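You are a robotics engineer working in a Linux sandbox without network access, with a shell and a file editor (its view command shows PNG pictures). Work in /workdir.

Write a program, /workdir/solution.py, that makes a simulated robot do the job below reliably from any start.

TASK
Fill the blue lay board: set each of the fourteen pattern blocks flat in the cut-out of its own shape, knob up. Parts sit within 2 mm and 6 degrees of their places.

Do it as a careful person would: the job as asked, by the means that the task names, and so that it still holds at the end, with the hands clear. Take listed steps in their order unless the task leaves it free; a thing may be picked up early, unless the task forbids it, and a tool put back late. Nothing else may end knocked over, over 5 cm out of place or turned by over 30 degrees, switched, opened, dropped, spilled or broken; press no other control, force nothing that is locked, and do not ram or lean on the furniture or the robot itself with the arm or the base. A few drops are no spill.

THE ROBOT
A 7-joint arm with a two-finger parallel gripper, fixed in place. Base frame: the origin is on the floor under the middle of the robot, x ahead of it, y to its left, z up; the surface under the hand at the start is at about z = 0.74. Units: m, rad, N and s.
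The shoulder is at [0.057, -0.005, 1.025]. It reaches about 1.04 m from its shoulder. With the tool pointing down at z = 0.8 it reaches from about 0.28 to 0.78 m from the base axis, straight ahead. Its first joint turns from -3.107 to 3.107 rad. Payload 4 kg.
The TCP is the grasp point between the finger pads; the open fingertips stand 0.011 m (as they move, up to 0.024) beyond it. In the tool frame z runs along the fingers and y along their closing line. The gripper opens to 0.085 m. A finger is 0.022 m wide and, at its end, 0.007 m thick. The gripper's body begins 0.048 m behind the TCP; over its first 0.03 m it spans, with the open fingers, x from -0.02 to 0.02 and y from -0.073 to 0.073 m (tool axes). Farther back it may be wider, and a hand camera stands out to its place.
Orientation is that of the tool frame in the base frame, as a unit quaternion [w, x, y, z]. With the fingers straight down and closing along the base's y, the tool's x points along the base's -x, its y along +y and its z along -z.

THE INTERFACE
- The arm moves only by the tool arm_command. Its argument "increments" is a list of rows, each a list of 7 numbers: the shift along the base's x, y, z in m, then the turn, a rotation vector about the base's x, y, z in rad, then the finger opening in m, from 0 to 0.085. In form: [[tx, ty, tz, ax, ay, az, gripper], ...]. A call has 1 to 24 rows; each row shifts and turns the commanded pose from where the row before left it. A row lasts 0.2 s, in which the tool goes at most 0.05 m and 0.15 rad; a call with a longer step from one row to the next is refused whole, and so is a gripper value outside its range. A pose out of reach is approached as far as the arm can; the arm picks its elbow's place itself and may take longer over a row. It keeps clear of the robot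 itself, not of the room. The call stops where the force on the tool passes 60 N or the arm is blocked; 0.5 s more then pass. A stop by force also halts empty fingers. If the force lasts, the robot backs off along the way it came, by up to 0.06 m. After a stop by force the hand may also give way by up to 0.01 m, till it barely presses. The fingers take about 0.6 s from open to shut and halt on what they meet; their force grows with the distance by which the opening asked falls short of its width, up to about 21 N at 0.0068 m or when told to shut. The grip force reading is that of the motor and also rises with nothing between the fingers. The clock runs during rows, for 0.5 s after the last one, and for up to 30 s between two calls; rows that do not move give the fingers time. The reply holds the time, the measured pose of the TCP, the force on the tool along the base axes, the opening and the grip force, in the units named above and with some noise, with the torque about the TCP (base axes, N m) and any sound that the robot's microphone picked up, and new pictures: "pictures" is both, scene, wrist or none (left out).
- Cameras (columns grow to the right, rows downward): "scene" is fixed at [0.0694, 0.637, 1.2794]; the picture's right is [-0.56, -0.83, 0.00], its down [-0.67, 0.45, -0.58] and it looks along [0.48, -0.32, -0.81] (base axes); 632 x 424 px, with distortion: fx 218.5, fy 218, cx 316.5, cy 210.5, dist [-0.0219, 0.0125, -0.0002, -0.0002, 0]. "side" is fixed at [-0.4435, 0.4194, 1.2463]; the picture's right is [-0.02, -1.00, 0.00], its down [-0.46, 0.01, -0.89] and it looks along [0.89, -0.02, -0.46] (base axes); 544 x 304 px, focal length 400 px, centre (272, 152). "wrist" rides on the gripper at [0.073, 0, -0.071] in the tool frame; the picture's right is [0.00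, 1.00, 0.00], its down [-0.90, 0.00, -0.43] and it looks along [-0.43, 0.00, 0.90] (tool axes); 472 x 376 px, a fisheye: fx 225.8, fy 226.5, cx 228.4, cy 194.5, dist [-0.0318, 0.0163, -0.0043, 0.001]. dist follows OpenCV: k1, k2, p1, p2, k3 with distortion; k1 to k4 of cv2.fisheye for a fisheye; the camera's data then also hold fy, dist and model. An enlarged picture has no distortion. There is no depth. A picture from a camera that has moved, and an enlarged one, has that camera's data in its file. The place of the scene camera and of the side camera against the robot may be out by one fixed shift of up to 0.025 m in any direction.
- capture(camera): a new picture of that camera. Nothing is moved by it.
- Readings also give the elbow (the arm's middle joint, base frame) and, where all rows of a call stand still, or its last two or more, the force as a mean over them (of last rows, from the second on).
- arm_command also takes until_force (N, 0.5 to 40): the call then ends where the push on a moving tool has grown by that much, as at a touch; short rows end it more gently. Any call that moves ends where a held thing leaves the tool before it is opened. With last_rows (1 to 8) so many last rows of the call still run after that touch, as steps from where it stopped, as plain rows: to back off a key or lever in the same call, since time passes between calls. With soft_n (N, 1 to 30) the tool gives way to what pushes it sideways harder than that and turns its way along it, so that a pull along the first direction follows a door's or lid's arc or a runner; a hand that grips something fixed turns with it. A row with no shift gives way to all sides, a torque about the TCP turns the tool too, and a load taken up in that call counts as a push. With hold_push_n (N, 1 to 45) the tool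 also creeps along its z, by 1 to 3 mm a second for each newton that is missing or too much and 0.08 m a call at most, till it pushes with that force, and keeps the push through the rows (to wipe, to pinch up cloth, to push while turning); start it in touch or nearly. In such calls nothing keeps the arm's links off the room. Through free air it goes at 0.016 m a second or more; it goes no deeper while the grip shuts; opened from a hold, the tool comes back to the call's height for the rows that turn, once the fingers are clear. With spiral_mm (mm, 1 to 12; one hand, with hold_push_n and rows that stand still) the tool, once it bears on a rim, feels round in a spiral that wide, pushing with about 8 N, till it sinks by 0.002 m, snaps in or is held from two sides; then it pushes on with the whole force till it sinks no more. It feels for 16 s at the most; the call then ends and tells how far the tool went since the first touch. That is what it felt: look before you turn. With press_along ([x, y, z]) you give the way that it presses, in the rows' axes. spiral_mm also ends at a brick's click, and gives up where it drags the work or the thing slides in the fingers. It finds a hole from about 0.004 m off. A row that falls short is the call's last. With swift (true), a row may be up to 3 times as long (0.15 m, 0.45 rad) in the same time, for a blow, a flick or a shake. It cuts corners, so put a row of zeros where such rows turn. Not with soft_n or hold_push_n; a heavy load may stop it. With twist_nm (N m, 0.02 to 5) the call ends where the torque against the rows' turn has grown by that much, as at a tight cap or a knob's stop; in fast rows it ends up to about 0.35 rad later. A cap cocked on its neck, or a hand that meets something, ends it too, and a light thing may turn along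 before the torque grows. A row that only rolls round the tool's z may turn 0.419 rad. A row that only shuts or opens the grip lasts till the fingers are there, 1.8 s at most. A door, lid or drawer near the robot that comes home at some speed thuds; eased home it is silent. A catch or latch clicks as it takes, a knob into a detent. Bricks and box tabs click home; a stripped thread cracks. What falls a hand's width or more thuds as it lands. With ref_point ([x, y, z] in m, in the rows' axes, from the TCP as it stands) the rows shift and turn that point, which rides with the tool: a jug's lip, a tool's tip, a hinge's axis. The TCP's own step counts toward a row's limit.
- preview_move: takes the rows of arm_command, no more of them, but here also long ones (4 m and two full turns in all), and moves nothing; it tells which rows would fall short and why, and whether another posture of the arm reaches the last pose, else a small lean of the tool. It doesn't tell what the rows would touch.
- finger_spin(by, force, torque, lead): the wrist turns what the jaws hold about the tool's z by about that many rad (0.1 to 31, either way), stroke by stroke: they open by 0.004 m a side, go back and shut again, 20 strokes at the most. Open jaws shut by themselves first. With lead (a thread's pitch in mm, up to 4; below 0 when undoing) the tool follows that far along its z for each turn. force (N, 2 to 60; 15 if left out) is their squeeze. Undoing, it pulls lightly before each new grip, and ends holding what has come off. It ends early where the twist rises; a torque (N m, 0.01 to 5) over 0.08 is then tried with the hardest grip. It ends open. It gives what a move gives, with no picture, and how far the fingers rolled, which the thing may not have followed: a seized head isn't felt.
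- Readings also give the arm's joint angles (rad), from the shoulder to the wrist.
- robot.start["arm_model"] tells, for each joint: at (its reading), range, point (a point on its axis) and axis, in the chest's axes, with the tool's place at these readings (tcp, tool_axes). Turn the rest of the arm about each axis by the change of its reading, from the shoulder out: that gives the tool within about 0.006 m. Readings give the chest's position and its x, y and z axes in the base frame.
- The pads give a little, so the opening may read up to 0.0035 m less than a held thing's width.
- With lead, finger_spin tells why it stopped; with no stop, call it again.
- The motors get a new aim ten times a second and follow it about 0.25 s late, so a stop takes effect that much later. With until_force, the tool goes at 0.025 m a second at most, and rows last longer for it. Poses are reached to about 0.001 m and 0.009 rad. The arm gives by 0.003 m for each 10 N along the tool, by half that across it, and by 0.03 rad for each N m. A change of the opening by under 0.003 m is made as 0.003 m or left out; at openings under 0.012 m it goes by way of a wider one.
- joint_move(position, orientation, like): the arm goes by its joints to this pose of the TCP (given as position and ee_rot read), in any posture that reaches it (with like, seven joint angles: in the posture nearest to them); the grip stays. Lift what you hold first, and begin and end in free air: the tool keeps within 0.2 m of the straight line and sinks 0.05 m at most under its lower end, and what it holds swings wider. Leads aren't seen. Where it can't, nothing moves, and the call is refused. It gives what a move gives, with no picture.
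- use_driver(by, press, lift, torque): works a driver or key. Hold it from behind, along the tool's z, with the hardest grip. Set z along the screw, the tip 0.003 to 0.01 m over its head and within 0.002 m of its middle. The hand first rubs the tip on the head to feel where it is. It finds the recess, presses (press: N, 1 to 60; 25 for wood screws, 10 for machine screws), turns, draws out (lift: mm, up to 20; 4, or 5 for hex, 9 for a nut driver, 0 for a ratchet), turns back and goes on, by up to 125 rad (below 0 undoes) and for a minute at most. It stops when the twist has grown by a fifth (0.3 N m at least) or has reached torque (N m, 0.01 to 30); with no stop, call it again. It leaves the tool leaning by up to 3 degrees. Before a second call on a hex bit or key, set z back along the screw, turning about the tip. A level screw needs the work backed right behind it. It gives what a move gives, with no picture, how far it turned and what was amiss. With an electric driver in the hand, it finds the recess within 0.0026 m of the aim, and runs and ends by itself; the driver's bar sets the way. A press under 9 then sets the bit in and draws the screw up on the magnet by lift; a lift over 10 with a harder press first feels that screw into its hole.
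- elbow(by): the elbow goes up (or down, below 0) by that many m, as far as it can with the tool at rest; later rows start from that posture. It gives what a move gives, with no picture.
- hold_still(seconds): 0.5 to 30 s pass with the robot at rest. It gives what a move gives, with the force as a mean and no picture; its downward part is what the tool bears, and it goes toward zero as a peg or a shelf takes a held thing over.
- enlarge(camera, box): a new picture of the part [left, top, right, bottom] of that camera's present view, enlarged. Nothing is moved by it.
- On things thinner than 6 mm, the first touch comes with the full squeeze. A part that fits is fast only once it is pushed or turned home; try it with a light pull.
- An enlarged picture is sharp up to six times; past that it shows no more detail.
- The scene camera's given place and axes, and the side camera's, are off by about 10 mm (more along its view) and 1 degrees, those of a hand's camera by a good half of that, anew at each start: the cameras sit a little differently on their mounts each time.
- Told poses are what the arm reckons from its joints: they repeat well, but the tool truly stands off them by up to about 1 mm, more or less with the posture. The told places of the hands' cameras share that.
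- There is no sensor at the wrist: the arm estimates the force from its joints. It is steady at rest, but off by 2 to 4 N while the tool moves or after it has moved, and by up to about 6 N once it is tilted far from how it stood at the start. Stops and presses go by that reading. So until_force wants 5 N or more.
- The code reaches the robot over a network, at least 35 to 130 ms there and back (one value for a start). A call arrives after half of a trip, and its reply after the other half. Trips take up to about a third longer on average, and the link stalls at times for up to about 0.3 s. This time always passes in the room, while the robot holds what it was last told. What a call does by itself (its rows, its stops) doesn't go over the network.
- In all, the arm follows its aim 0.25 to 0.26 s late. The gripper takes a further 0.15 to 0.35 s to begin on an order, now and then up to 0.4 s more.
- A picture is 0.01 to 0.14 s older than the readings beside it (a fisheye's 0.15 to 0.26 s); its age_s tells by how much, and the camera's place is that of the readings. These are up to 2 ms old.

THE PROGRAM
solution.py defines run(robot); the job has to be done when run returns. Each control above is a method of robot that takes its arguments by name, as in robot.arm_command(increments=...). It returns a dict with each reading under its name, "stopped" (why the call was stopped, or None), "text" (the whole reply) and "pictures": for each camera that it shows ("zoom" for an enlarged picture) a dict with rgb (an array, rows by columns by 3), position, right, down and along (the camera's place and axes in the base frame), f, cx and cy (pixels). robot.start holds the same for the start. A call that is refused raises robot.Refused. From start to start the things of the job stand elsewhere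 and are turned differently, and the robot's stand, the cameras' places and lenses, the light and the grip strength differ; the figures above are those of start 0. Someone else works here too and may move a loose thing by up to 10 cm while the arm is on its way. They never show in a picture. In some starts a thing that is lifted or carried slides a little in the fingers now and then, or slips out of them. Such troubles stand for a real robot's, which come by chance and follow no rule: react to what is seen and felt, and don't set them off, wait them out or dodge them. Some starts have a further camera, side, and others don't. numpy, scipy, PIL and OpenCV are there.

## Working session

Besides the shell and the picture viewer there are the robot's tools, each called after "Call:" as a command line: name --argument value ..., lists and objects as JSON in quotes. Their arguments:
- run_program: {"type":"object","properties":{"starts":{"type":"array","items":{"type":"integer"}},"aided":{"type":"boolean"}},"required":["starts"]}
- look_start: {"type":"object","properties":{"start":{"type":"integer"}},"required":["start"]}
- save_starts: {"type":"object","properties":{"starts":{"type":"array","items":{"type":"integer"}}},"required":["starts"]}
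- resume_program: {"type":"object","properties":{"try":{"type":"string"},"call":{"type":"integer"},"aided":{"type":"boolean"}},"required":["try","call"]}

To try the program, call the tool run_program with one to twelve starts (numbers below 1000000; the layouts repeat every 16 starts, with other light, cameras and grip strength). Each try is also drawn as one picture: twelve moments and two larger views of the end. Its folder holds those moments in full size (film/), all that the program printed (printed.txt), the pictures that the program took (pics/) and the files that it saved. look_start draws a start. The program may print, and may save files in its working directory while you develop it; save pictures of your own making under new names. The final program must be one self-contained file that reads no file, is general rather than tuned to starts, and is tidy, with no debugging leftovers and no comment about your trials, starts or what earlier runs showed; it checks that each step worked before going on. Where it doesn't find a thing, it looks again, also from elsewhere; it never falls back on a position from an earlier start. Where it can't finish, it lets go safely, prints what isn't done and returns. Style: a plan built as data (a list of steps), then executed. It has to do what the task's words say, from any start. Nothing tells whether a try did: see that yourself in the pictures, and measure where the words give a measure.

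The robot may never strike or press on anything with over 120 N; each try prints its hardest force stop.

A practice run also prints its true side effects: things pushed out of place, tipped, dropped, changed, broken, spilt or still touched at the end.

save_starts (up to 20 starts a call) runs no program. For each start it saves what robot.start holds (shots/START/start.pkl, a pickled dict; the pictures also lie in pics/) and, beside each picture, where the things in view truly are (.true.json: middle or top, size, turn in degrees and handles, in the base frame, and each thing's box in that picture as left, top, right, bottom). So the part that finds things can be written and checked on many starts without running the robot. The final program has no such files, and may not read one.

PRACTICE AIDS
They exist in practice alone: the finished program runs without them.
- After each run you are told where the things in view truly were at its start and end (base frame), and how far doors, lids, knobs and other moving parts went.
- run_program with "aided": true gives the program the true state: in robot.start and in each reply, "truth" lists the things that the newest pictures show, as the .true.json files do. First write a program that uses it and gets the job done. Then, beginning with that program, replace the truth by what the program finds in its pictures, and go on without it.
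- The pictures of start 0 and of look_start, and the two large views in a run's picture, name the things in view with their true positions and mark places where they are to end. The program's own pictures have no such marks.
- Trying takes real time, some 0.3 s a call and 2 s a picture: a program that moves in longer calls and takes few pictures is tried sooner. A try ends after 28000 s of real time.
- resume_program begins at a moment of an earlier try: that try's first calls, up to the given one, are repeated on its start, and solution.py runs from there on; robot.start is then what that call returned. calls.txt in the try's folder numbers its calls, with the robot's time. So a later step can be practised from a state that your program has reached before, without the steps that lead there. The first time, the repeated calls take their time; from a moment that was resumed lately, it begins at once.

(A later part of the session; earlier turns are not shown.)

```bash
cd /workdir && for r in runs/036_*; do echo == $r; grep "DROP\|toppled\|RIGHTED\| right \|TROUBLE\|real s" $r/out.txt | grep -v "bring_over\|where one" | cut -c1-150; done
```

```text
== runs/036_start13
 78 DROP [('skirt block', [0.06, 0.541, 0.753], 0), ('yoke block', [0.158, 0.588, 0.753], 0)]
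153 DROP []
202 DROP []
299 DROP [('bodice block', [0.686, 0.188, 0.753], 0)]
399 DROP [('bodice block', [0.352, 0.43, 0.772], 2)]
496 DROP [('bodice block', [0.414, 0.358, 0.785], 90)]
527 toppled? 0.79 [441.49 372.14 767.62] 125.15172853380561 149.99999999999997
527 TROUBLE identify Trouble('a block lies on its side')
531 toppled? 0.84 [434.23 368.29 768.69] 116.75547850854372 149.99999999999997
532 right 15.000000000000018 [0.41 0.37 0.78] [0.55 0.2  0.76]
548 RIGHTED [('bodice block', [0.533, 0.199, 0.753], 0), ('cuff block', [0.456, 0.15, 0.753], 0)]
575 toppled? 0.22 [476.43 393.78 783.84] 127.31791356161709 -35.00000000000003
581 toppled? 0.16 [385.04 340.41 769.03] 144.68498531388397 -35.00000000000003
603 DROP [('bodice block', [0.569, 0.008, 0.753], 0)]
634 toppled? 0.93 [693.81  13.37 753.12] 129.49933573611426 165.00000000000003
634 TROUBLE identify Trouble('a block lies on its side')
638 toppled? 0.92 [693.75  12.27 753.12] 129.49933573611426 160.0
639 right 15.000000000000043 [0.67 0.02 0.77] [0.65 0.1  0.76]
655 RIGHTED [('bodice block', [0.569, 0.008, 0.753], 0), ('pocket block', [0.638, 0.102, 0.753], 0)]
703 DROP [('cuff block', [0.459, 0.142, 0.753], 0)]
776 DROP [('cuff block', [0.455, 0.163, 0.753], 0)]
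850 DROP [('collar block', [0.429, 0.352, 0.768], 93)]
880 toppled? 0.77 [425.85 358.43 770.27] 89.78297721847576 -60.00000000000005
880 TROUBLE identify Trouble('a block lies on its side')
884 toppled? 0.79 [430.74 361.94 768.72] 87.89954774833335 -60.00000000000005
885 right 14.99999999999997 [0.43 0.34 0.78] [0.53 0.26 0.76]
902 RIGHTED [('collar block', [0.531, 0.264, 0.753], 0)]
947 DROP [('sleeve block', [0.079, 0.493, 0.753], 0)]
995 DROP [('sleeve block', [0.08, 0.49, 0.753], 0)]
1151 real s 1295 cpu 235
== runs/036_start7
 79 DROP [('bodice block', [0.627, -0.204, 0.753], 0)]
150 DROP [('sleeve block', [0.599, -0.186, 0.753], 0)]
198 DROP [('sleeve block', [0.6, 0.109, 0.77], 5)]
268 DROP [('collar block', [0.568, 0.139, 0.771], 0)]
379 DROP [('bodice block', [0.666, 0.172, 0.772], 2)]
465 TROUBLE pick Trouble('the fingers did not get hold of a block')
515 DROP [('facing block', [0.509, 0.415, 0.753], 0)]
590 DROP [('bodice block', [0.602, -0.18, 0.753], 0)]
662 DROP [('pocket block', [0.45, -0.115, 0.751], 117)]
692 toppled? 0.9 [ 456.97 -112.5   754.46] 115.46529188128547 -170.00000000000003
692 TROUBLE identify Trouble('a block lies on its side')
696 toppled? 0.89 [ 456.8  -111.54  754.46] 115.4652918812855 -165.00000000000003
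697 right 14.99999999999997 [ 0.44 -0.12  0.77] [ 0.51 -0.19  0.76]
714 RIGHTED [('pocket block', [0.506, -0.195, 0.753], 0)]
764 toppled? 0.04 [ 504.28 -137.17  761.73] 127.09348132916686 145.0
803 DROP [('cuff block', [0.597, -0.31, 0.753], 0)]
893 DROP [('bodice block', [0.529, 0.401, 0.753], 0)]
981 DROP [('cuff block', [0.535, 0.371, 0.753], 0)]
1069 DROP [('yoke block', [0.64, 0.153, 0.777], 78)]
1099 toppled? 0.79 [623.56 154.07 766.63] 103.57483804736007 -65.00000000000004
1099 TROUBLE identify Trouble('a block lies on its side')
1103 toppled? 0.8 [624.56 153.08 766.9 ] 94.66817036331703 -65.00000000000004
1104 right 15.000000000000018 [0.63 0.13 0.78] [0.57 0.28 0.76]
1120 RIGHTED [('yoke block', [0.565, 0.292, 0.753], 0)]
1177 real s 1206 cpu 167
```

```bash
cd /workdir && cat final.py && python3 final.py && cp final_solution.py solution.py && md5sum solution.py && wc -l solution.py && (python3 -m pyflakes solution.py || true); grep -n "trace\b\|trace(\|open(\|truth\|THRESH" solution.py; awk 'length>120{print FILENAME": "FNR": "length}' solution.py; diff <(cat src_v2/*.py) <(cat src/*.py) | grep '^>' | grep -v "trace(" | cut -c3- | head -220
```

```text
import glob,re,ast
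s=''.join(open(f).read() for f in sorted(glob.glob('src/[a-z]_*.py')))
s=s.replace('def trace(*words):\n    pass\n\n\n','')
s=s.replace('        rel = np.linalg.inv(seat) @ block.pose\n','').replace('stopped = arm.shift(self.pose_for(raised(seat','arm.shift(self.pose_for(raised(seat')
s=''.join(l for l in s.splitlines(True) if not l.strip().startswith('trace('))
s=s.replace('        seat = self.nearby @ cutout.seat\n        return block.pose, seat\n','        return block.pose, self.nearby @ cutout.seat\n')
s=re.sub(r'\n{4,}','\n\n\n',s).rstrip('\n')+'\n'
s=re.sub(r'([^\n])\n\n(# -{20,})',r'\1\n\n\n\2',s)
ast.parse(s); assert not re.search(r'\btrace\(|\btruth\b',s)
open('final_solution.py','w').write(s)
print(len(s.splitlines()),'lines; long:',[(i+1,len(l)) for i,l in enumerate(s.splitlines()) if len(l)>120])
1600 lines; long: []
8a513228816c1af8c70cd09763a8ecda  solution.py
1600 solution.py
from itertools import islice, product
def tint_of_grey(rgb, share=0.04):
    """A picture's colour cast, from what is nearly grey in it, if that is a large enough share."""
    grey = pixels[(top > 45) & (top < 250) & (low > 0.76 * top)]
    if len(grey) < share * len(pixels):
    return np.median(grey / grey.mean(axis=1, keepdims=True), axis=0)
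    def allow_for_shade(self):
        """Take the blue of the shade out of a picture that shows mostly bench."""
        self.rgb /= np.clip(tint_of_grey(self.rgb, 0.6), (0.88, 0.98, 1.0), (1.0, 1.02, 1.14))

def is_same_wood(one, other):
    """Whether two colours are both pale wood, or at least of one and the same faint yellow."""
    hues = [(rgb[..., 1] - rgb[..., 2]) / channels(rgb)[3] for rgb in (one, other)]
    red, green, blue, total = channels((one + other) / 2)
    yellow = (green - blue > 0.022 * total) & (green - blue > 0.9 * (red - green)) & (total > 80)
    return (is_pale_wood(one) & is_pale_wood(other)) | (yellow & (np.abs(hues[0] - hues[1]) < 0.02))


    allowed = is_same_wood(np.roll(colours, 8, axis=1), np.roll(colours, -8, axis=1))
    allowed &= (light < 0.975 * low) & (low > 0.8 * high)
    def toppled_poses(self):
        """The ways the block lies on an edge and the tip of its knob, which points along x from over the origin."""
        corners = cv2.approxPolyDP(cv2.convexHull(self.edge.astype(np.float32)), 0.001, True)[:, 0]
        for dx, dy in np.roll(corners, -1, axis=0) - corners:
            on_edge = np.linalg.inv(flat(self.knob, 0, np.arctan2(-dx, dy)))
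            depth = carry(on_edge, self.edge)[:, 0].max()
            for step in (-RECESS, 0, RECESS):   # edge or tip may lie in a cut-out
                dip = np.arctan2(depth - KNOB_RADIUS + step, KNOB_HEIGHT)
                if np.hypot(dx, dy) > 0.008 and dip < 1.0:
                    yield frame((0, 0, depth * np.cos(dip)), turn((0, np.pi / 2 + dip, 0))) @ on_edge

def toppled_parts(patch, eye, cutout, pose):
    """Where a camera at `eye` sees a block at a pose: its sides and underside, its top and its knob."""
    def shadow(outline, height):
        points = carry(pose, at_height(outline, height))
        return eye[:2] + (points[:, :2] - eye[:2]) * eye[2] / (eye[2] - points[:, 2:])

    slices = [patch.draw(shadow(cutout.edge[::4], -depth)) for depth in np.linspace(0, THICKNESS, 7)]
    ends = np.vstack([shadow(cutout.knob + ring(KNOB_RADIUS), height) for height in (0, KNOB_HEIGHT)])
    plate, knob = np.max(slices, axis=0), patch.draw(cv2.convexHull(ends.astype(np.float32))[:, 0])
    if (eye - pose[:3, 3]) @ pose[:3, 2] < 0:
        return plate, 0 * plate, knob * (1 - plate)
    return (plate - slices[0]) * (1 - knob), slices[0] * (1 - knob), knob


def find_toppled(view, place, ground, cutouts):
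    """The block of one of these shapes that lies on an edge and the tip of its knob, or None."""
    patch, grid = Patch(flat(place, ground), 192, 0.001), Patch(np.eye(4), 192, 0.001)
    colours = cv2.GaussianBlur(view.colours(patch.points), (0, 0), 0.5)
    woods = np.array([is_tan_wood(colours), is_pale_wood(colours), is_dark_wood(colours)])
    likeness = np.array([(1, 0.2, 0.7), (0.7, 1, 0.4), (0, 0, 1), (1, 0.4, 1)])    # to sides, top, knob, any
    spectra = fft.rfft2((likeness[..., None, None] * woods).max(axis=1).astype(np.float32))
    eye = view.pose[:3, 3] - patch.pose[:3, 3]
    near = np.linalg.norm(grid.points, axis=-1) < 0.05
    for cutout in cutouts:
        for rest, yaw in product(cutout.toppled_poses(), np.arange(72) * np.pi / 36):
            sides, top, knob = toppled_parts(grid, eye, cutout, flat((0, 0), 0, yaw) @ rest)
            whole = sides + top + knob
            around = cv2.dilate(whole, np.ones((7, 7))) - whole
            pattern = np.array([sides, top, 2 * knob, -0.7 * around]) / (whole.sum() + knob.sum())
            kernel = np.conj(fft.rfft2(fft.ifftshift(pattern, axes=(1, 2))))
            scores = fft.irfft2((spectra * kernel).sum(axis=0))[near]
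            matches.append(Block(cutout, flat(patch.points[near][scores.argmax()], ground, yaw) @ rest, scores.max()))
    best = max(matches, key=lambda block: block.score, default=None)
    return best if best and best.score > 0.6 else None
    for wood, known, width, longest in ((is_pale_wood(colours) | is_tan_wood(colours), tops, 3, 0.3),
                                        (is_dark_wood(colours), knobs, 6, 0.045)):
        found = wood & on_bench & shown & (view.sample(known | sides, patch.points) == 0)
EMPTY = 0.004                       # shut further than this, the fingers hold nothing
            if len(self.load) and self.width < EMPTY:
MAX_FAILURES = 10       # with one block
def righting_grasps(block, ground):
    """Grasps of a toppled block, by its knob or else by its upper edge.

    Each comes with the tool's pose for setting the block down at the origin.
    """
    axis = block.pose[:3, 2]
    facing = np.arctan2(-axis[1], -axis[0])
    tip = carry(block.pose, (*block.cutout.knob, KNOB_HEIGHT))
    for lean in np.radians([-15, -21, 0]):
        back = tool_pose(tip, facing, lean)[:3, 0]
        free = ((tip - block.edge) @ back).min() - 0.003    # so much of the knob shows beside the plate
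        if free > 0.007:
            point = tip + (FINGER_HALF_WIDTH - free) * back
            yield touching_pose(point, point[2] - ground, facing, lean), touching_pose((0, 0, 0), 0, 0, np.radians(50))
    heights = block.edge[:, 2]
    ridge = block.edge[heights > heights.max() - 0.003].mean(axis=0) - THICKNESS / 2 * axis
    standing = tool_pose((0, 0, 0), 0, np.radians(35)) @ frame((0, 0, -np.ptp(heights) / np.linalg.norm(axis[:2])))
    for lean, roll in product(np.radians([-30, -15]), (np.pi / 2, -np.pi / 2)):
        pinch = frame((0, 0, 0.009 - FINGERTIP), turn((0, 0, roll)))
        yield tool_pose(ridge, facing, lean) @ pinch, standing @ pinch


        return len(self.arm.load) > 0 and self.arm.width > EMPTY
        view.allow_for_shade()
            block = self.toppled_block(view, spot)
            self.toppled = None if block is None else carry(block.pose, block.cutout.knob)[:2]
            raise Trouble("no block where one was expected" if block is None else "a block lies on its side")
    def toppled_block(self, view, place):
        """A block of a shape that has had a mishap and now lies on its side near a place, or None."""
        knobs = view.mask(circle for cutout in self.filled for circle in cutout.knob_slices(self.moved @ cutout.rest))
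        view.rgb[knobs > 0] = 0
        ground = BOARD_Z - RECESS / 2 if self.on_board(place) else BENCH_Z
        shapes = [cutout for cutout in self.cutouts if 0 < cutout.failures < MAX_FAILURES]
        return find_toppled(view, place, ground, shapes)

            if seen.score < 0.5:
        self.close_on(block, 1.4 * KNOB_RADIUS)
    def close_on(self, block, least):
        """Shut the fingers; what they hold must be no thinner than `least` and no thicker than a knob."""
        self.block = block
        if not least < self.arm.width < 2.5 * KNOB_RADIUS:
            raise Trouble("the fingers did not get hold of a block")
        self.litter = [other for other in self.litter if np.linalg.norm(other - block.pose[:2, 3]) > 0.03]
        self.note_hold(block.pose)
    def let_go(self, retreat=0.0):
        """Open the fingers, draw them back by `retreat` and lift them clear."""
        if retreat:
            arm.shift(arm.pose @ frame((0, 0, -retreat)), 0.005)
    def ways_to_right(self, block):
        """Series of poses that take a toppled block leaning back and set it down leaning forward."""
        arm, here = self.arm, block.pose[:2, 3]
        grasps = list(righting_grasps(block, BOARD_Z - RECESS if self.on_board(here) else BENCH_Z))
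        places = [flat(place, BENCH_Z, yaw) for place in self.free_places(here, 0.05) for yaw in YAWS]
        for grasp, release in grasps if block.cutout.failures % 3 else grasps[::-1]:
            above = grasp @ frame((0, 0, -0.06))
                goals = by_cost((abs(arm.roll_at(goal)) + 20 * max(arm.excess(goal), -0.08), goal)
                                for goal in places @ release if arm.allows(raised(goal, 0.005)))
                yield from ([above, grasp, raised(goal, 0.07), goal] for goal in goals[:24:4])
        points = at_height(place + ring(0.06), BOARD_Z + THICKNESS)
        view = arm.close_up(points)
        view.allow_for_shade()
        block = self.toppled_block(view, place)
        way = block and arm.first_reachable(self.ways_to_right(block))
        block.cutout.failures += 1
        self.close_on(block, EMPTY)
        self.block.pose = arm.pose @ self.hold
        self.let_go(0.025)
        self.litter.append(self.block.pose[:2, 3])
        self.spots.insert(0, self.block.pose[:2, 3])
MAX_SEARCHES = 6        # in a row that turn up nothing
python3.13: No module named pyflakes
```

Call:
run_program --starts '[5000,5001,5002,5003,5004,5005,5006,5007]'

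```text
start 5000: the program ran to its end; ended at 657 s after 597 calls; force stops 0; side effects: none; picture: runs/037_start5000/film.png
truly, at the start (base frame, m): skirt block middle [0.618, -0.081, 0.753], turned 80.0 degrees; skirt block middle [0.224, 0.27, 0.753], turned 45.0 degrees; bodice block middle [0.837, 0.115, 0.753], turned -121.0 degrees; bodice block middle [0.323, 0.578, 0.753], turned -110.0 degrees; bodice block middle [0.161, 0.772, 0.753], turned -138.0 degrees; bodice block middle [0.461, 0.009, 0.753], turned 43.0 degrees; sleeve block middle [0.147, 0.579, 0.753], turned -126.0 degrees; sleeve block middle [0.594, 0.386, 0.753], turned -136.0 degrees; yoke block middle [0.139, 0.428, 0.753], turned 65.0 degrees; collar block middle [0.686, 0.278, 0.753], turned -57.0 degrees; facing block middle [0.258, 0.714, 0.753], turned 131.0 degrees; pocket block middle [0.524, 0.119, 0.753], turned 71.0 degrees; cuff block middle [0.674, 0.043, 0.753], turned 147.0 degrees; cuff block middle [0.244, 0.508, 0.753], turned -23.0 degrees
truly, at the end (base frame, m): skirt block middle [0.292, 0.393, 0.767], turned -45.0 degrees; skirt block middle [0.338, 0.346, 0.767], turned 135.0 degrees; bodice block middle [0.362, 0.475, 0.767], turned -45.0 degrees; bodice block middle [0.404, 0.432, 0.767], turned -45.0 degrees; bodice block middle [0.446, 0.39, 0.767], turned -45.0 degrees; bodice block middle [0.487, 0.35, 0.767], turned -45.0 degrees; sleeve block middle [0.414, 0.317, 0.767], turned -45.0 degrees; sleeve block middle [0.522, 0.285, 0.767], turned -45.0 degrees; yoke block middle [0.555, 0.319, 0.767], turned -45.0 degrees; collar block middle [0.38, 0.282, 0.767], turned -45.0 degrees; facing block middle [0.459, 0.267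, 0.767], turned -45.0 degrees; pocket block middle [0.494, 0.234, 0.767], turned -45.0 degrees; cuff block middle [0.436, 0.226, 0.767], turned -45.0 degrees; cuff block middle [0.347, 0.265, 0.767], turned -45.0 degrees; lay board middle [0.405, 0.337, 0.749], turned -45.0 degrees
bring_over: a block slipped out of the fingers
identify: no block where one was expected
bring_over: a block slipped out of the fingers
identify: a block lies on its side
All 14 blocks lie in their cut-outs.

start 5001: the program ran to its end; ended at 527 s after 498 calls; force stops 0; side effects: none; picture: runs/037_start5001/film.png
truly, at the start (base frame, m): skirt block middle [0.635, 0.236, 0.753], turned -28.0 degrees; skirt block middle [0.128, 0.652, 0.753], turned 148.0 degrees; bodice block middle [0.593, 0.011, 0.753], turned -151.0 degrees; bodice block middle [0.263, 0.744, 0.753], turned -119.0 degrees; bodice block middle [0.423, 0.618, 0.753], turned 51.0 degrees; bodice block middle [0.512, 0.094, 0.753], turned -18.0 degrees; sleeve block middle [0.252, 0.586, 0.753], turned -107.0 degrees; sleeve block middle [0.732, -0.056, 0.753], turned 174.0 degrees; yoke block middle [0.378, 0.712, 0.753], turned -46.0 degrees; collar block middle [0.649, 0.079, 0.753], turned -17.0 degrees; facing block middle [0.197, 0.504, 0.753], turned 12.0 degrees; pocket block middle [0.784, 0.129, 0.753], turned 129.0 degrees; cuff block middle [0.703, 0.328, 0.753], turned -40.0 degrees; cuff block middle [0.045, 0.695, 0.753], turned 164.0 degrees; lay board middle [0.441, 0.373, 0.749], turned -45.0 degrees
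truly, at the end (base frame, m): skirt block middle [0.328, 0.428, 0.767], turned -45.0 degrees; skirt block middle [0.373, 0.381, 0.767], turned 135.0 degrees; bodice block middle [0.397, 0.51, 0.767], turned -45.0 degrees; bodice block middle [0.439, 0.467, 0.767], turned -45.0 degrees; bodice block middle [0.482, 0.426, 0.767], turned -45.0 degrees; bodice block middle [0.522, 0.385, 0.767], turned -45.0 degrees; sleeve block middle [0.557, 0.321, 0.767], turned -45.0 degrees; sleeve block middle [0.449, 0.352, 0.767], turned -45.0 degrees; yoke block middle [0.59, 0.354, 0.767], turned -45.0 degrees; collar block middle [0.416, 0.318, 0.767], turned -45.0 degrees; facing block middle [0.495, 0.303, 0.767], turned -45.0 degrees; pocket block middle [0.529, 0.27, 0.767], turned -45.0 degrees; cuff block middle [0.472, 0.263, 0.767], turned -45.0 degrees; cuff block middle [0.383, 0.3, 0.767], turned -45.0 degrees; lay board middle [0.441, 0.373, 0.749], turned -45.0 degrees
All 14 blocks lie in their cut-outs.

start 5002: the program ran to its end; ended at 578 s after 546 calls; force stops 0; side effects: none; picture: runs/037_start5002/film.png
truly, at the start (base frame, m): skirt block middle [0.575, -0.182, 0.753], turned -73.0 degrees; skirt block middle [0.388, 0.316, 0.753], turned 88.0 degrees; bodice block middle [0.427, -0.284, 0.753], turned -116.0 degrees; bodice block middle [0.325, 0.413, 0.753], turned 167.0 degrees; bodice block middle [0.652, 0.13, 0.753], turned -21.0 degrees; bodice block middle [0.336, -0.423, 0.753], turned -106.0 degrees; sleeve block middle [0.345, 0.515, 0.753], turned 38.0 degrees; sleeve block middle [0.636, -0.311, 0.753], turned 164.0 degrees; yoke block middle [0.305, 0.184, 0.753], turned -70.0 degrees; collar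 block middle [0.531, -0.298, 0.753], turned -71.0 degrees; facing block middle [0.556, 0.552, 0.753], turned -64.0 degrees; pocket block middle [0.495, -0.423, 0.753], turned -73.0 degrees; cuff block middle [0.462, -0.187, 0.753], turned 49.0 degrees; cuff block middle [0.569, 0.29, 0.753], turned 41.0 degrees
truly, at the end (base frame, m): skirt block middle [0.434, 0.171, 0.767], turned -90.0 degrees; skirt block middle [0.434, 0.107, 0.767], turned 90.0 degrees; bodice block middle [0.541, 0.18, 0.767], turned -90.0 degrees; bodice block middle [0.542, 0.12, 0.767], turned -90.0 degrees; bodice block middle [0.542, 0.062, 0.767], turned -90.0 degrees; bodice block middle [0.542, 0.003, 0.767], turned -90.0 degrees; sleeve block middle [0.52, -0.067, 0.767], turned -90.0 degrees; sleeve block middle [0.466, 0.03, 0.767], turned -90.0 degrees; yoke block middle [0.567, -0.067, 0.767], turned -90.0 degrees; collar block middle [0.419, 0.032, 0.767], turned -90.0 degrees; facing block middle [0.464, -0.035, 0.767], turned -90.0 degrees; pocket block middle [0.466, -0.084, 0.767], turned -90.0 degrees; cuff block middle [0.383, 0.042, 0.767], turned -90.0 degrees; cuff block middle [0.419, -0.048, 0.767], turned -90.0 degrees; lay board middle [0.475, 0.052, 0.749], turned -90.0 degrees
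pick: a block slipped out of the fingers
bring_over: a block slipped out of the fingers
identify: no block where one was expected
All 14 blocks lie in their cut-outs.

start 5003: the program ran to its end; ended at 480 s after 464 calls; force stops 0; side effects: none; picture: runs/037_start5003/film.png
truly, at the start (base frame, m): skirt block middle [0.391, -0.346, 0.753], turned 97.0 degrees; skirt block middle [0.293, -0.054, 0.753], turned -179.0 degrees; bodice block middle [0.297, -0.18, 0.753], turned -157.0 degrees; bodice block middle [0.572, 0.354, 0.753], turned -94.0 degrees; bodice block middle [0.518, 0.144, 0.753], turned -66.0 degrees; bodice block middle [0.482, -0.452, 0.753], turned -152.0 degrees; sleeve block middle [0.413, 0.257, 0.753], turned -175.0 degrees; sleeve block middle [0.641, -0.357, 0.753], turned -88.0 degrees; yoke block middle [0.453, 0.422, 0.753], turned -87.0 degrees; collar block middle [0.607, -0.466, 0.753], turned 71.0 degrees; facing block middle [0.292, 0.261, 0.753], turned -82.0 degrees; pocket block middle [0.529, -0.326, 0.753], turned 101.0 degrees; cuff block middle [0.646, -0.138, 0.753], turned 158.0 degrees; cuff block middle [0.396, 0.156, 0.753], turned -20.0 degrees; lay board middle [0.475, -0.098, 0.749], turned -90.0 degrees
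truly, at the end (base frame, m): skirt block middle [0.434, 0.022, 0.767], turned -90.0 degrees; skirt block middle [0.434, -0.044, 0.767], turned 90.0 degrees; bodice block middle [0.541, 0.03, 0.767], turned -90.0 degrees; bodice block middle [0.541, -0.03, 0.767], turned -90.0 degrees; bodice block middle [0.542, -0.089, 0.767], turned -90.0 degrees; bodice block middle [0.541, -0.147, 0.767], turned -90.0 degrees; sleeve block middle [0.466, -0.119, 0.767], turned -90.0 degrees; sleeve block middle [0.52, -0.217, 0.767], turned -90.0 degrees; yoke block middle [0.567, -0.217, 0.767], turned -90.0 degrees; collar block middle [0.419, -0.118, 0.767], turned -90.0 degrees; facing block middle [0.464, -0.185, 0.767], turned -90.0 degrees; pocket block middle [0.465, -0.234, 0.767], turned -90.0 degrees; cuff block middle [0.42, -0.198, 0.767], turned -90.0 degrees; cuff block middle [0.383, -0.108, 0.767], turned -90.0 degrees; lay board middle [0.475, -0.098, 0.749], turned -90.0 degrees
All 14 blocks lie in their cut-outs.

start 5004: the program ran to its end; ended at 589 s after 555 calls; force stops 0; side effects: none; picture: runs/037_start5004/film.png
truly, at the start (base frame, m): skirt block middle [0.805, 0.049, 0.753], turned -128.0 degrees; skirt block middle [0.219, 0.528, 0.753], turned -95.0 degrees; bodice block middle [0.579, -0.017, 0.753], turned -154.0 degrees; bodice block middle [0.273, 0.666, 0.753], turned -30.0 degrees; bodice block middle [0.091, 0.635, 0.753], turned -2.0 degrees; bodice block middle [0.556, 0.118, 0.753], turned 54.0 degrees; sleeve block middle [0.345, 0.601, 0.753], turned 122.0 degrees; sleeve block middle [0.631, 0.243, 0.753], turned 30.0 degrees; yoke block middle [0.227, 0.276, 0.753], turned 110.0 degrees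; collar block middle [0.443, 0.066, 0.753], turned -103.0 degrees; facing block middle [0.144, 0.725, 0.753], turned 88.0 degrees; pocket block middle [0.673, 0.1, 0.753], turned -168.0 degrees; cuff block middle [0.643, -0.145, 0.753], turned -44.0 degrees; cuff block middle [0.036, 0.486, 0.753], turned 74.0 degrees; lay board middle [0.405, 0.337, 0.749], turned -45.0 degrees
truly, at the end (base frame, m): skirt block middle [0.293, 0.393, 0.767], turned -45.0 degrees; skirt block middle [0.337, 0.346, 0.767], turned 135.0 degrees; bodice block middle [0.362, 0.475, 0.767], turned -45.0 degrees; bodice block middle [0.404, 0.432, 0.767], turned -45.0 degrees; bodice block middle [0.446, 0.391, 0.767], turned -45.0 degrees; bodice block middle [0.487, 0.35, 0.767], turned -45.0 degrees; sleeve block middle [0.414, 0.316, 0.767], turned -45.0 degrees; sleeve block middle [0.521, 0.285, 0.767], turned -45.0 degrees; yoke block middle [0.554, 0.318, 0.767], turned -45.0 degrees; collar block middle [0.381, 0.282, 0.767], turned -45.0 degrees; facing block middle [0.46, 0.268, 0.767], turned -45.0 degrees; pocket block middle [0.494, 0.234, 0.767], turned -45.0 degrees; cuff block middle [0.347, 0.265, 0.767], turned -45.0 degrees; cuff block middle [0.436, 0.227, 0.767], turned -45.0 degrees; lay board middle [0.405, 0.337, 0.749], turned -45.0 degrees
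bring_over: a block slipped out of the fingers
identify: no block where one was expected
bring_near: a block was moved
bring_near: a block slipped out of the fingers
All 14 blocks lie in their cut-outs.

start 5005: the program ran to its end; ended at 484 s after 461 calls; force stops 0; side effects: none; picture: runs/037_start5005/film.png
truly, at the start (base frame, m): skirt block middle [0.568, 0.265, 0.753], turned -20.0 degrees; skirt block middle [0.06, 0.541, 0.753], turned 1.0 degrees; bodice block middle [0.705, 0.211, 0.753], turned -77.0 degrees; bodice block middle [0.236, 0.683, 0.753], turned 176.0 degrees; bodice block middle [-0.076, 0.617, 0.753], turned -127.0 degrees; bodice block middle [0.621, 0.003, 0.753], turned 139.0 degrees; sleeve block middle [0.152, 0.313, 0.753], turned 96.0 degrees; sleeve block middle [0.551, 0.44, 0.753], turned 54.0 degrees; yoke block middle [0.189, 0.592, 0.753], turned -34.0 degrees; collar block middle [0.248, 0.238, 0.753], turned 157.0 degrees; facing block middle [0.081, 0.669, 0.753], turned 62.0 degrees; pocket block middle [0.534, 0.114, 0.753], turned -81.0 degrees; cuff block middle [0.456, 0.15, 0.753], turned -127.0 degrees; cuff block middle [0.003, 0.738, 0.753], turned 49.0 degrees; lay board middle [0.334, 0.408, 0.749], turned -45.0 degrees
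truly, at the end (base frame, m): skirt block middle [0.221, 0.463, 0.767], turned -45.0 degrees; skirt block middle [0.267, 0.416, 0.767], turned 135.0 degrees; bodice block middle [0.291, 0.545, 0.767], turned -45.0 degrees; bodice block middle [0.333, 0.503, 0.767], turned -45.0 degrees; bodice block middle [0.375, 0.462, 0.767], turned -45.0 degrees; bodice block middle [0.416, 0.421, 0.767], turned -45.0 degrees; sleeve block middle [0.451, 0.356, 0.767], turned -45.0 degrees; sleeve block middle [0.344, 0.387, 0.767], turned -45.0 degrees; yoke block middle [0.483, 0.389, 0.767], turned -45.0 degrees; collar block middle [0.309, 0.353, 0.767], turned -45.0 degrees; facing block middle [0.389, 0.339, 0.767], turned -45.0 degrees; pocket block middle [0.424, 0.306, 0.767], turned -45.0 degrees; cuff block middle [0.276, 0.336, 0.767], turned -45.0 degrees; cuff block middle [0.366, 0.298, 0.767], turned -45.0 degrees; lay board middle [0.334, 0.408, 0.749], turned -45.0 degrees
All 14 blocks lie in their cut-outs.

start 5006: the program ran to its end; ended at 535 s after 475 calls; force stops 0; side effects: none; picture: runs/037_start5006/film.png
truly, at the start (base frame, m): skirt block middle [0.766, 0.134, 0.753], turned -140.0 degrees; skirt block middle [0.171, 0.414, 0.753], turned -158.0 degrees; bodice block middle [0.852, -0.001, 0.753], turned -120.0 degrees; bodice block middle [0.331, 0.594, 0.753], turned -15.0 degrees; bodice block middle [0.52, 0.56, 0.753], turned 5.0 degrees; bodice block middle [0.722, 0.269, 0.753], turned 159.0 degrees; sleeve block middle [0.209, 0.605, 0.753], turned -148.0 degrees; sleeve block middle [0.655, 0.101, 0.753], turned -10.0 degrees; yoke block middle [0.266, 0.478, 0.753], turned 159.0 degrees; collar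 block middle [0.711, -0.03, 0.753], turned 82.0 degrees; facing block middle [0.161, 0.672, 0.753], turned 2.0 degrees; pocket block middle [0.593, 0.039, 0.753], turned -25.0 degrees; cuff block middle [0.47, 0.089, 0.753], turned -105.0 degrees; cuff block middle [0.447, 0.609, 0.753], turned -126.0 degrees; lay board middle [0.476, 0.337, 0.749], turned -45.0 degrees
truly, at the end (base frame, m): skirt block middle [0.363, 0.393, 0.767], turned -45.0 degrees; skirt block middle [0.409, 0.346, 0.767], turned 135.0 degrees; bodice block middle [0.433, 0.474, 0.767], turned -45.0 degrees; bodice block middle [0.474, 0.433, 0.767], turned -45.0 degrees; bodice block middle [0.516, 0.391, 0.767], turned -45.0 degrees; bodice block middle [0.557, 0.35, 0.767], turned -45.0 degrees; sleeve block middle [0.485, 0.316, 0.767], turned -45.0 degrees; sleeve block middle [0.592, 0.285, 0.767], turned -45.0 degrees; yoke block middle [0.625, 0.318, 0.767], turned -45.0 degrees; collar block middle [0.451, 0.282, 0.767], turned -45.0 degrees; facing block middle [0.53, 0.268, 0.767], turned -44.0 degrees; pocket block middle [0.565, 0.234, 0.767], turned -45.0 degrees; cuff block middle [0.418, 0.266, 0.767], turned -45.0 degrees; cuff block middle [0.507, 0.227, 0.767], turned -45.0 degrees; lay board middle [0.476, 0.337, 0.749], turned -45.0 degrees
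All 14 blocks lie in their cut-outs.

start 5007: the program ran to its end; ended at 551 s after 516 calls; force stops 0; side effects: none; picture: runs/037_start5007/film.png
truly, at the start (base frame, m): skirt block middle [0.691, 0.216, 0.753], turned -39.0 degrees; skirt block middle [0.073, 0.464, 0.753], turned -103.0 degrees; bodice block middle [0.689, -0.021, 0.753], turned 53.0 degrees; bodice block middle [0.267, 0.675, 0.753], turned 134.0 degrees; bodice block middle [0.548, 0.432, 0.753], turned 40.0 degrees; bodice block middle [0.495, 0.002, 0.753], turned -169.0 degrees; sleeve block middle [0.219, 0.449, 0.753], turned -158.0 degrees; sleeve block middle [0.807, -0.001, 0.753], turned -152.0 degrees; yoke block middle [0.293, 0.606, 0.753], turned 61.0 degrees; collar block middle [0.578, 0.062, 0.753], turned 125.0 degrees; facing block middle [0.091, 0.619, 0.753], turned 80.0 degrees; pocket block middle [0.743, 0.103, 0.753], turned -162.0 degrees; cuff block middle [0.687, -0.165, 0.753], turned -103.0 degrees; cuff block middle [0.449, 0.524, 0.753], turned -16.0 degrees; lay board middle [0.441, 0.302, 0.749], turned -45.0 degrees
truly, at the end (base frame, m): skirt block middle [0.327, 0.357, 0.767], turned -45.0 degrees; skirt block middle [0.373, 0.311, 0.767], turned 135.0 degrees; bodice block middle [0.397, 0.439, 0.767], turned -45.0 degrees; bodice block middle [0.439, 0.397, 0.767], turned -45.0 degrees; bodice block middle [0.481, 0.355, 0.767], turned -45.0 degrees; bodice block middle [0.523, 0.314, 0.767], turned -45.0 degrees; sleeve block middle [0.557, 0.25, 0.767], turned -45.0 degrees; sleeve block middle [0.449, 0.281, 0.767], turned -45.0 degrees; yoke block middle [0.59, 0.283, 0.767], turned -45.0 degrees;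 collar block middle [0.416, 0.247, 0.767], turned -45.0 degrees; facing block middle [0.495, 0.233, 0.767], turned -44.0 degrees; pocket block middle [0.53, 0.199, 0.767], turned -45.0 degrees; cuff block middle [0.472, 0.192, 0.767], turned -45.0 degrees; cuff block middle [0.383, 0.23, 0.767], turned -45.0 degrees; lay board middle [0.441, 0.302, 0.749], turned -45.0 degrees
bring_near: a block slipped out of the fingers
All 14 blocks lie in their cut-outs.
```

Call:
run_program --starts '[5008,5009,5010,5011,5012,5013,5014,5015]'

```text
start 5008: the program ran to its end; ended at 519 s after 497 calls; force stops 0; side effects: none; picture: runs/038_start5008/film.png
truly, at the start (base frame, m): skirt block middle [0.584, 0.226, 0.753], turned -50.0 degrees; skirt block middle [0.096, 0.44, 0.753], turned 132.0 degrees; bodice block middle [0.346, 0.154, 0.753], turned -136.0 degrees; bodice block middle [0.268, 0.705, 0.753], turned -60.0 degrees; bodice block middle [0.41, 0.583, 0.753], turned 31.0 degrees; bodice block middle [0.639, -0.048, 0.753], turned -58.0 degrees; sleeve block middle [0.119, 0.643, 0.753], turned 92.0 degrees; sleeve block middle [0.734, 0.155, 0.753], turned -30.0 degrees; yoke block middle [0.198, 0.518, 0.753], turned 168.0 degrees; collar block middle [0.619, 0.378, 0.753], turned 32.0 degrees; facing block middle [0.149, 0.345, 0.753], turned -25.0 degrees; pocket block middle [0.538, 0.067, 0.753], turned 176.0 degrees; cuff block middle [0.493, 0.01, 0.753], turned -94.0 degrees; cuff block middle [0.244, 0.585, 0.753], turned -99.0 degrees
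truly, at the end (base frame, m): skirt block middle [0.257, 0.428, 0.767], turned -45.0 degrees; skirt block middle [0.303, 0.381, 0.767], turned 135.0 degrees; bodice block middle [0.326, 0.51, 0.767], turned -45.0 degrees; bodice block middle [0.369, 0.468, 0.767], turned -45.0 degrees; bodice block middle [0.41, 0.427, 0.767], turned -45.0 degrees; bodice block middle [0.451, 0.385, 0.767], turned -45.0 degrees; sleeve block middle [0.486, 0.321, 0.767], turned -45.0 degrees; sleeve block middle [0.378, 0.352, 0.767], turned -45.0 degrees; yoke block middle [0.519, 0.354, 0.767], turned -45.0 degrees; collar block middle [0.345, 0.318, 0.767], turned -45.0 degrees; facing block middle [0.424, 0.303, 0.767], turned -46.0 degrees; pocket block middle [0.459, 0.269, 0.767], turned -45.0 degrees; cuff block middle [0.312, 0.301, 0.767], turned -46.0 degrees; cuff block middle [0.401, 0.263, 0.767], turned -45.0 degrees; lay board middle [0.37, 0.373, 0.749], turned -45.0 degrees
pick: a block was moved
identify: no block where one was expected
All 14 blocks lie in their cut-outs.

start 5009: the program ran to its end; ended at 426 s after 424 calls; force stops 0; side effects: none; picture: runs/038_start5009/film.png
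truly, at the start (base frame, m): skirt block middle [0.585, -0.469, 0.753], turned -101.0 degrees; skirt block middle [0.644, 0.461, 0.753], turned -147.0 degrees; bodice block middle [0.356, -0.323, 0.753], turned 151.0 degrees; bodice block middle [0.499, 0.375, 0.753], turned -110.0 degrees; bodice block middle [0.531, 0.27, 0.753], turned -117.0 degrees; bodice block middle [0.406, -0.212, 0.753], turned 98.0 degrees; sleeve block middle [0.397, 0.268, 0.753], turned -177.0 degrees; sleeve block middle [0.66, -0.357, 0.753], turned -146.0 degrees; yoke block middle [0.454, 0.495, 0.753], turned 8.0 degrees; collar block middle [0.56, -0.29, 0.753], turned -53.0 degrees; facing block middle [0.371, 0.419, 0.753], turned 105.0 degrees; pocket block middle [0.447, -0.385, 0.753], turned 3.0 degrees; cuff block middle [0.63, -0.253, 0.753], turned -113.0 degrees; cuff block middle [0.305, 0.228, 0.753], turned -115.0 degrees; lay board middle [0.525, 0.002, 0.749], turned -90.0 degrees
truly, at the end (base frame, m): skirt block middle [0.485, 0.121, 0.767], turned -90.0 degrees; skirt block middle [0.484, 0.056, 0.767], turned 90.0 degrees; bodice block middle [0.591, 0.131, 0.767], turned -90.0 degrees; bodice block middle [0.591, 0.07, 0.767], turned -90.0 degrees; bodice block middle [0.592, 0.011, 0.767], turned -90.0 degrees; bodice block middle [0.591, -0.047, 0.767], turned -90.0 degrees; sleeve block middle [0.57, -0.117, 0.767], turned -90.0 degrees; sleeve block middle [0.516, -0.019, 0.767], turned -90.0 degrees; yoke block middle [0.617, -0.116, 0.767], turned -90.0 degrees; collar block middle [0.469, -0.019, 0.767], turned -90.0 degrees; facing block middle [0.514, -0.084, 0.767], turned -90.0 degrees; pocket block middle [0.515, -0.134, 0.767], turned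 -90.0 degrees; cuff block middle [0.434, -0.008, 0.767], turned -90.0 degrees; cuff block middle [0.47, -0.097, 0.767], turned -90.0 degrees; lay board middle [0.525, 0.002, 0.749], turned -90.0 degrees
All 14 blocks lie in their cut-outs.

start 5010: the program ran to its end; ended at 724 s after 600 calls; force stops 0; side effects: none; picture: runs/038_start5010/film.png
truly, at the start (base frame, m): skirt block middle [0.499, -0.235, 0.753], turned 97.0 degrees; skirt block middle [0.412, 0.355, 0.753], turned -5.0 degrees; bodice block middle [0.364, -0.273, 0.753], turned -8.0 degrees; bodice block middle [0.642, 0.492, 0.753], turned 49.0 degrees; bodice block middle [0.68, 0.319, 0.753], turned -1.0 degrees; bodice block middle [0.551, -0.373, 0.753], turned -21.0 degrees; sleeve block middle [0.477, 0.482, 0.753], turned -115.0 degrees; sleeve block middle [0.638, -0.219, 0.753], turned -109.0 degrees; yoke block middle [0.56, 0.329, 0.753], turned 7.0 degrees; collar block middle [0.363, -0.196, 0.753], turned 5.0 degrees; facing block middle [0.695, 0.214, 0.753], turned -17.0 degrees; pocket block middle [0.664, -0.34, 0.753], turned 70.0 degrees; cuff block middle [0.711, -0.124, 0.753], turned -114.0 degrees; cuff block middle [0.332, 0.387, 0.753], turned -84.0 degrees; lay board middle [0.525, 0.052, 0.749], turned -90.0 degrees
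truly, at the end (base frame, m): skirt block middle [0.485, 0.171, 0.767], turned -90.0 degrees; skirt block middle [0.483, 0.106, 0.767], turned 90.0 degrees; bodice block middle [0.592, 0.18, 0.767], turned -90.0 degrees; bodice block middle [0.591, 0.12, 0.767], turned -90.0 degrees; bodice block middle [0.592, 0.061, 0.767], turned -90.0 degrees; bodice block middle [0.592, 0.003, 0.767], turned -90.0 degrees; sleeve block middle [0.517, 0.031, 0.767], turned -90.0 degrees; sleeve block middle [0.571, -0.067, 0.767], turned -90.0 degrees; yoke block middle [0.617, -0.067, 0.767], turned -90.0 degrees; collar block middle [0.468, 0.031, 0.767], turned -90.0 degrees; facing block middle [0.514, -0.035, 0.767], turned -90.0 degrees; pocket block middle [0.516, -0.084, 0.767], turned -90.0 degrees; cuff block middle [0.469, -0.048, 0.767], turned -90.0 degrees; cuff block middle [0.433, 0.042, 0.767], turned -90.0 degrees; lay board middle [0.525, 0.052, 0.749], turned -90.0 degrees
bring_over: a block slipped out of the fingers
pick: a block slipped out of the fingers
identify: no block where one was expected
pick: a block was moved
identify: no block where one was expected
All 14 blocks lie in their cut-outs.

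start 5011: the program ran to its end; ended at 524 s after 485 calls; force stops 0; side effects: none; picture: runs/038_start5011/film.png
truly, at the start (base frame, m): skirt block middle [0.621, -0.288, 0.753], turned 131.0 degrees; skirt block middle [0.347, 0.218, 0.753], turned 70.0 degrees; bodice block middle [0.5, -0.57, 0.753], turned 21.0 degrees; bodice block middle [0.611, 0.353, 0.753], turned -114.0 degrees; bodice block middle [0.661, -0.054, 0.753], turned -57.0 degrees; bodice block middle [0.46, -0.312, 0.753], turned 104.0 degrees; sleeve block middle [0.445, 0.326, 0.753], turned -158.0 degrees; sleeve block middle [0.424, -0.437, 0.753], turned 87.0 degrees; yoke block middle [0.452, 0.218, 0.753], turned -92.0 degrees; collar block middle [0.629, -0.415, 0.753], turned 148.0 degrees; facing block middle [0.555, 0.249, 0.753], turned -159.0 degrees; pocket block middle [0.537, -0.399, 0.753], turned 32.0 degrees; cuff block middle [0.311, -0.264, 0.753], turned -132.0 degrees; cuff block middle [0.326, 0.403, 0.753], turned -48.0 degrees; lay board middle [0.475, -0.048, 0.749], turned -90.0 degrees
truly, at the end (base frame, m): skirt block middle [0.434, 0.071, 0.767], turned -90.0 degrees; skirt block middle [0.433, 0.006, 0.767], turned 90.0 degrees; bodice block middle [0.541, 0.08, 0.767], turned -90.0 degrees; bodice block middle [0.541, 0.02, 0.767], turned -90.0 degrees; bodice block middle [0.541, -0.039, 0.767], turned -90.0 degrees; bodice block middle [0.542, -0.097, 0.767], turned -90.0 degrees; sleeve block middle [0.466, -0.068, 0.767], turned -90.0 degrees; sleeve block middle [0.52, -0.167, 0.767], turned -90.0 degrees; yoke block middle [0.568, -0.166, 0.767], turned -90.0 degrees; collar block middle [0.419, -0.068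, 0.767], turned -90.0 degrees; facing block middle [0.464, -0.135, 0.767], turned -91.0 degrees; pocket block middle [0.465, -0.183, 0.767], turned -90.0 degrees; cuff block middle [0.419, -0.148, 0.767], turned -90.0 degrees; cuff block middle [0.383, -0.057, 0.767], turned -90.0 degrees; lay board middle [0.475, -0.048, 0.749], turned -90.0 degrees
All 14 blocks lie in their cut-outs.

start 5012: the program ran to its end; ended at 521 s after 457 calls; force stops 0; side effects: none; picture: runs/038_start5012/film.png
truly, at the start (base frame, m): skirt block middle [0.716, 0.247, 0.753], turned 99.0 degrees; skirt block middle [0.182, 0.497, 0.753], turned 42.0 degrees; bodice block middle [0.595, 0.183, 0.753], turned 6.0 degrees; bodice block middle [0.193, 0.664, 0.753], turned 95.0 degrees; bodice block middle [0.158, 0.784, 0.753], turned 84.0 degrees; bodice block middle [0.586, 0.057, 0.753], turned -143.0 degrees; sleeve block middle [0.028, 0.565, 0.753], turned 54.0 degrees; sleeve block middle [0.692, 0.079, 0.753], turned 99.0 degrees; yoke block middle [0.079, 0.474, 0.753], turned 104.0 degrees; collar block middle [0.34, 0.218, 0.753], turned 51.0 degrees; facing block middle [0.294, 0.566, 0.753], turned -16.0 degrees; pocket block middle [0.807, 0.093, 0.753], turned 5.0 degrees; cuff block middle [0.652, -0.045, 0.753], turned -76.0 degrees; cuff block middle [0.075, 0.652, 0.753], turned 127.0 degrees
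truly, at the end (base frame, m): skirt block middle [0.328, 0.428, 0.767], turned -45.0 degrees; skirt block middle [0.373, 0.382, 0.767], turned 135.0 degrees; bodice block middle [0.397, 0.51, 0.767], turned -45.0 degrees; bodice block middle [0.439, 0.467, 0.767], turned -45.0 degrees; bodice block middle [0.482, 0.427, 0.767], turned -45.0 degrees; bodice block middle [0.522, 0.385, 0.767], turned -45.0 degrees; sleeve block middle [0.449, 0.351, 0.767], turned -45.0 degrees; sleeve block middle [0.557, 0.321, 0.767], turned -45.0 degrees; yoke block middle [0.59, 0.353, 0.767], turned -45.0 degrees; collar block middle [0.416, 0.318, 0.767], turned -45.0 degrees; facing block middle [0.495, 0.304, 0.767], turned -45.0 degrees; pocket block middle [0.529, 0.27, 0.767], turned -45.0 degrees; cuff block middle [0.471, 0.263, 0.767], turned -45.0 degrees; cuff block middle [0.383, 0.3, 0.767], turned -45.0 degrees; lay board middle [0.441, 0.373, 0.749], turned -45.0 degrees
All 14 blocks lie in their cut-outs.

start 5013: the program ran to its end; ended at 1448 s after 1251 calls; force stops 0; side effects: none; picture: runs/038_start5013/film.png
truly, at the start (base frame, m): skirt block middle [0.708, -0.263, 0.753], turned 131.0 degrees; skirt block middle [0.468, 0.229, 0.753], turned -96.0 degrees; bodice block middle [0.42, -0.473, 0.753], turned 110.0 degrees; bodice block middle [0.694, 0.318, 0.753], turned -8.0 degrees; bodice block middle [0.451, 0.355, 0.753], turned 147.0 degrees; bodice block middle [0.434, -0.252, 0.753], turned -145.0 degrees; sleeve block middle [0.421, 0.521, 0.753], turned -157.0 degrees; sleeve block middle [0.61, -0.464, 0.753], turned 8.0 degrees; yoke block middle [0.569, 0.463, 0.753], turned -92.0 degrees; collar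 block middle [0.401, -0.095, 0.753], turned 113.0 degrees; facing block middle [0.564, 0.351, 0.753], turned 4.0 degrees; pocket block middle [0.56, -0.226, 0.753], turned 22.0 degrees; cuff block middle [0.511, -0.365, 0.753], turned -165.0 degrees; cuff block middle [0.723, 0.453, 0.753], turned 2.0 degrees
truly, at the end (base frame, m): skirt block middle [0.533, 0.121, 0.767], turned -91.0 degrees; skirt block middle [0.531, 0.057, 0.767], turned 89.0 degrees; bodice block middle [0.64, 0.129, 0.767], turned -91.0 degrees; bodice block middle [0.639, 0.07, 0.767], turned -91.0 degrees; bodice block middle [0.639, 0.011, 0.767], turned -91.0 degrees; bodice block middle [0.638, -0.049, 0.767], turned -91.0 degrees; sleeve block middle [0.616, -0.117, 0.767], turned -91.0 degrees; sleeve block middle [0.563, -0.019, 0.767], turned -91.0 degrees; yoke block middle [0.663, -0.118, 0.767], turned -91.0 degrees; collar block middle [0.515, -0.017, 0.767], turned -91.0 degrees; facing block middle [0.559, -0.084, 0.767], turned -91.0 degrees; pocket block middle [0.56, -0.133, 0.767], turned -91.0 degrees; cuff block middle [0.48, -0.007, 0.767], turned -91.0 degrees; cuff block middle [0.723, 0.453, 0.753], turned 2.0 degrees; lay board middle [0.572, 0.002, 0.749], turned -91.0 degrees
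pick: a block was moved
insert: a block does not go into its cut-out
check: a block does not lie flat in its cut-out
insert: a block does not go into its cut-out
insert: a block does not go into its cut-out
check: a block does not lie flat in its cut-out
check: a block does not lie flat in its cut-out
insert: a block does not go into its cut-out
check: a block does not lie flat in its cut-out
insert: a block does not go into its cut-out
insert: a block does not go into its cut-out
identify: no block where one was expected
Not done: no block lies flat in the cut-outs at [[0.515, -0.094]].

start 5014: the program ran to its end; ended at 579 s after 515 calls; force stops 0; side effects: none; picture: runs/038_start5014/film.png
truly, at the start (base frame, m): skirt block middle [0.65, 0.245, 0.753], turned 100.0 degrees; skirt block middle [0.178, 0.309, 0.753], turned -121.0 degrees; bodice block middle [0.515, 0.021, 0.753], turned 84.0 degrees; bodice block middle [0.246, 0.672, 0.753], turned 130.0 degrees; bodice block middle [0.361, 0.636, 0.753], turned 27.0 degrees; bodice block middle [0.427, 0.09, 0.753], turned -1.0 degrees; sleeve block middle [0.139, 0.79, 0.753], turned 9.0 degrees; sleeve block middle [0.682, 0.042, 0.753], turned 19.0 degrees; yoke block middle [0.444, 0.545, 0.753], turned -142.0 degrees; collar block middle [0.535, 0.454, 0.753], turned 115.0 degrees; facing block middle [0.094, 0.597, 0.753], turned -17.0 degrees; pocket block middle [0.736, 0.176, 0.753], turned -16.0 degrees; cuff block middle [0.515, 0.177, 0.753], turned -109.0 degrees; cuff block middle [0.091, 0.693, 0.753], turned 145.0 degrees
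truly, at the end (base frame, m): skirt block middle [0.257, 0.428, 0.767], turned -45.0 degrees; skirt block middle [0.302, 0.381, 0.767], turned 135.0 degrees; bodice block middle [0.326, 0.51, 0.767], turned -45.0 degrees; bodice block middle [0.369, 0.468, 0.767], turned -45.0 degrees; bodice block middle [0.411, 0.426, 0.767], turned -45.0 degrees; bodice block middle [0.451, 0.385, 0.767], turned -45.0 degrees; sleeve block middle [0.486, 0.321, 0.767], turned -45.0 degrees; sleeve block middle [0.378, 0.351, 0.767], turned -45.0 degrees; yoke block middle [0.519, 0.354, 0.767], turned -45.0 degrees; collar block middle [0.345, 0.318, 0.767], turned -45.0 degrees; facing block middle [0.423, 0.304, 0.767], turned -45.0 degrees; pocket block middle [0.459, 0.269, 0.767], turned -45.0 degrees; cuff block middle [0.312, 0.301, 0.767], turned -45.0 degrees; cuff block middle [0.401, 0.263, 0.767], turned -45.0 degrees; lay board middle [0.37, 0.373, 0.749], turned -45.0 degrees
pick: a block was moved
identify: no block where one was expected
All 14 blocks lie in their cut-outs.

start 5015: the program ran to its end; ended at 561 s after 520 calls; force stops 0; side effects: none; picture: runs/038_start5015/film.png
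truly, at the start (base frame, m): skirt block middle [0.712, -0.276, 0.753], turned 114.0 degrees; skirt block middle [0.516, 0.322, 0.753], turned -94.0 degrees; bodice block middle [0.484, -0.388, 0.753], turned -90.0 degrees; bodice block middle [0.465, 0.556, 0.753], turned -107.0 degrees; bodice block middle [0.649, 0.38, 0.753], turned -77.0 degrees; bodice block middle [0.447, -0.087, 0.753], turned 81.0 degrees; sleeve block middle [0.451, 0.195, 0.753], turned -128.0 degrees; sleeve block middle [0.603, -0.449, 0.753], turned 77.0 degrees; yoke block middle [0.779, 0.274, 0.753], turned -94.0 degrees; collar block middle [0.543, -0.306, 0.753], turned -93.0 degrees; facing block middle [0.455, 0.399, 0.753], turned 77.0 degrees; pocket block middle [0.447, -0.173, 0.753], turned -55.0 degrees; cuff block middle [0.706, -0.367, 0.753], turned 158.0 degrees; cuff block middle [0.752, 0.494, 0.753], turned -7.0 degrees; lay board middle [0.625, 0.052, 0.749], turned -90.0 degrees
truly, at the end (base frame, m): skirt block middle [0.584, 0.171, 0.767], turned -90.0 degrees; skirt block middle [0.583, 0.107, 0.767], turned 90.0 degrees; bodice block middle [0.691, 0.18, 0.767], turned -90.0 degrees; bodice block middle [0.691, 0.12, 0.767], turned -90.0 degrees; bodice block middle [0.692, 0.061, 0.767], turned -89.0 degrees; bodice block middle [0.691, 0.003, 0.767], turned -90.0 degrees; sleeve block middle [0.671, -0.067, 0.767], turned -90.0 degrees; sleeve block middle [0.616, 0.032, 0.767], turned -90.0 degrees; yoke block middle [0.717, -0.067, 0.767], turned -89.0 degrees; collar block middle [0.569, 0.031, 0.767], turned -91.0 degrees; facing block middle [0.614, -0.035, 0.767], turned -90.0 degrees; pocket block middle [0.615, -0.083, 0.767], turned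 -90.0 degrees; cuff block middle [0.533, 0.042, 0.767], turned -90.0 degrees; cuff block middle [0.569, -0.048, 0.767], turned -90.0 degrees; lay board middle [0.625, 0.052, 0.749], turned -90.0 degrees
bring_near: a block slipped out of the fingers
All 14 blocks lie in their cut-outs.
```

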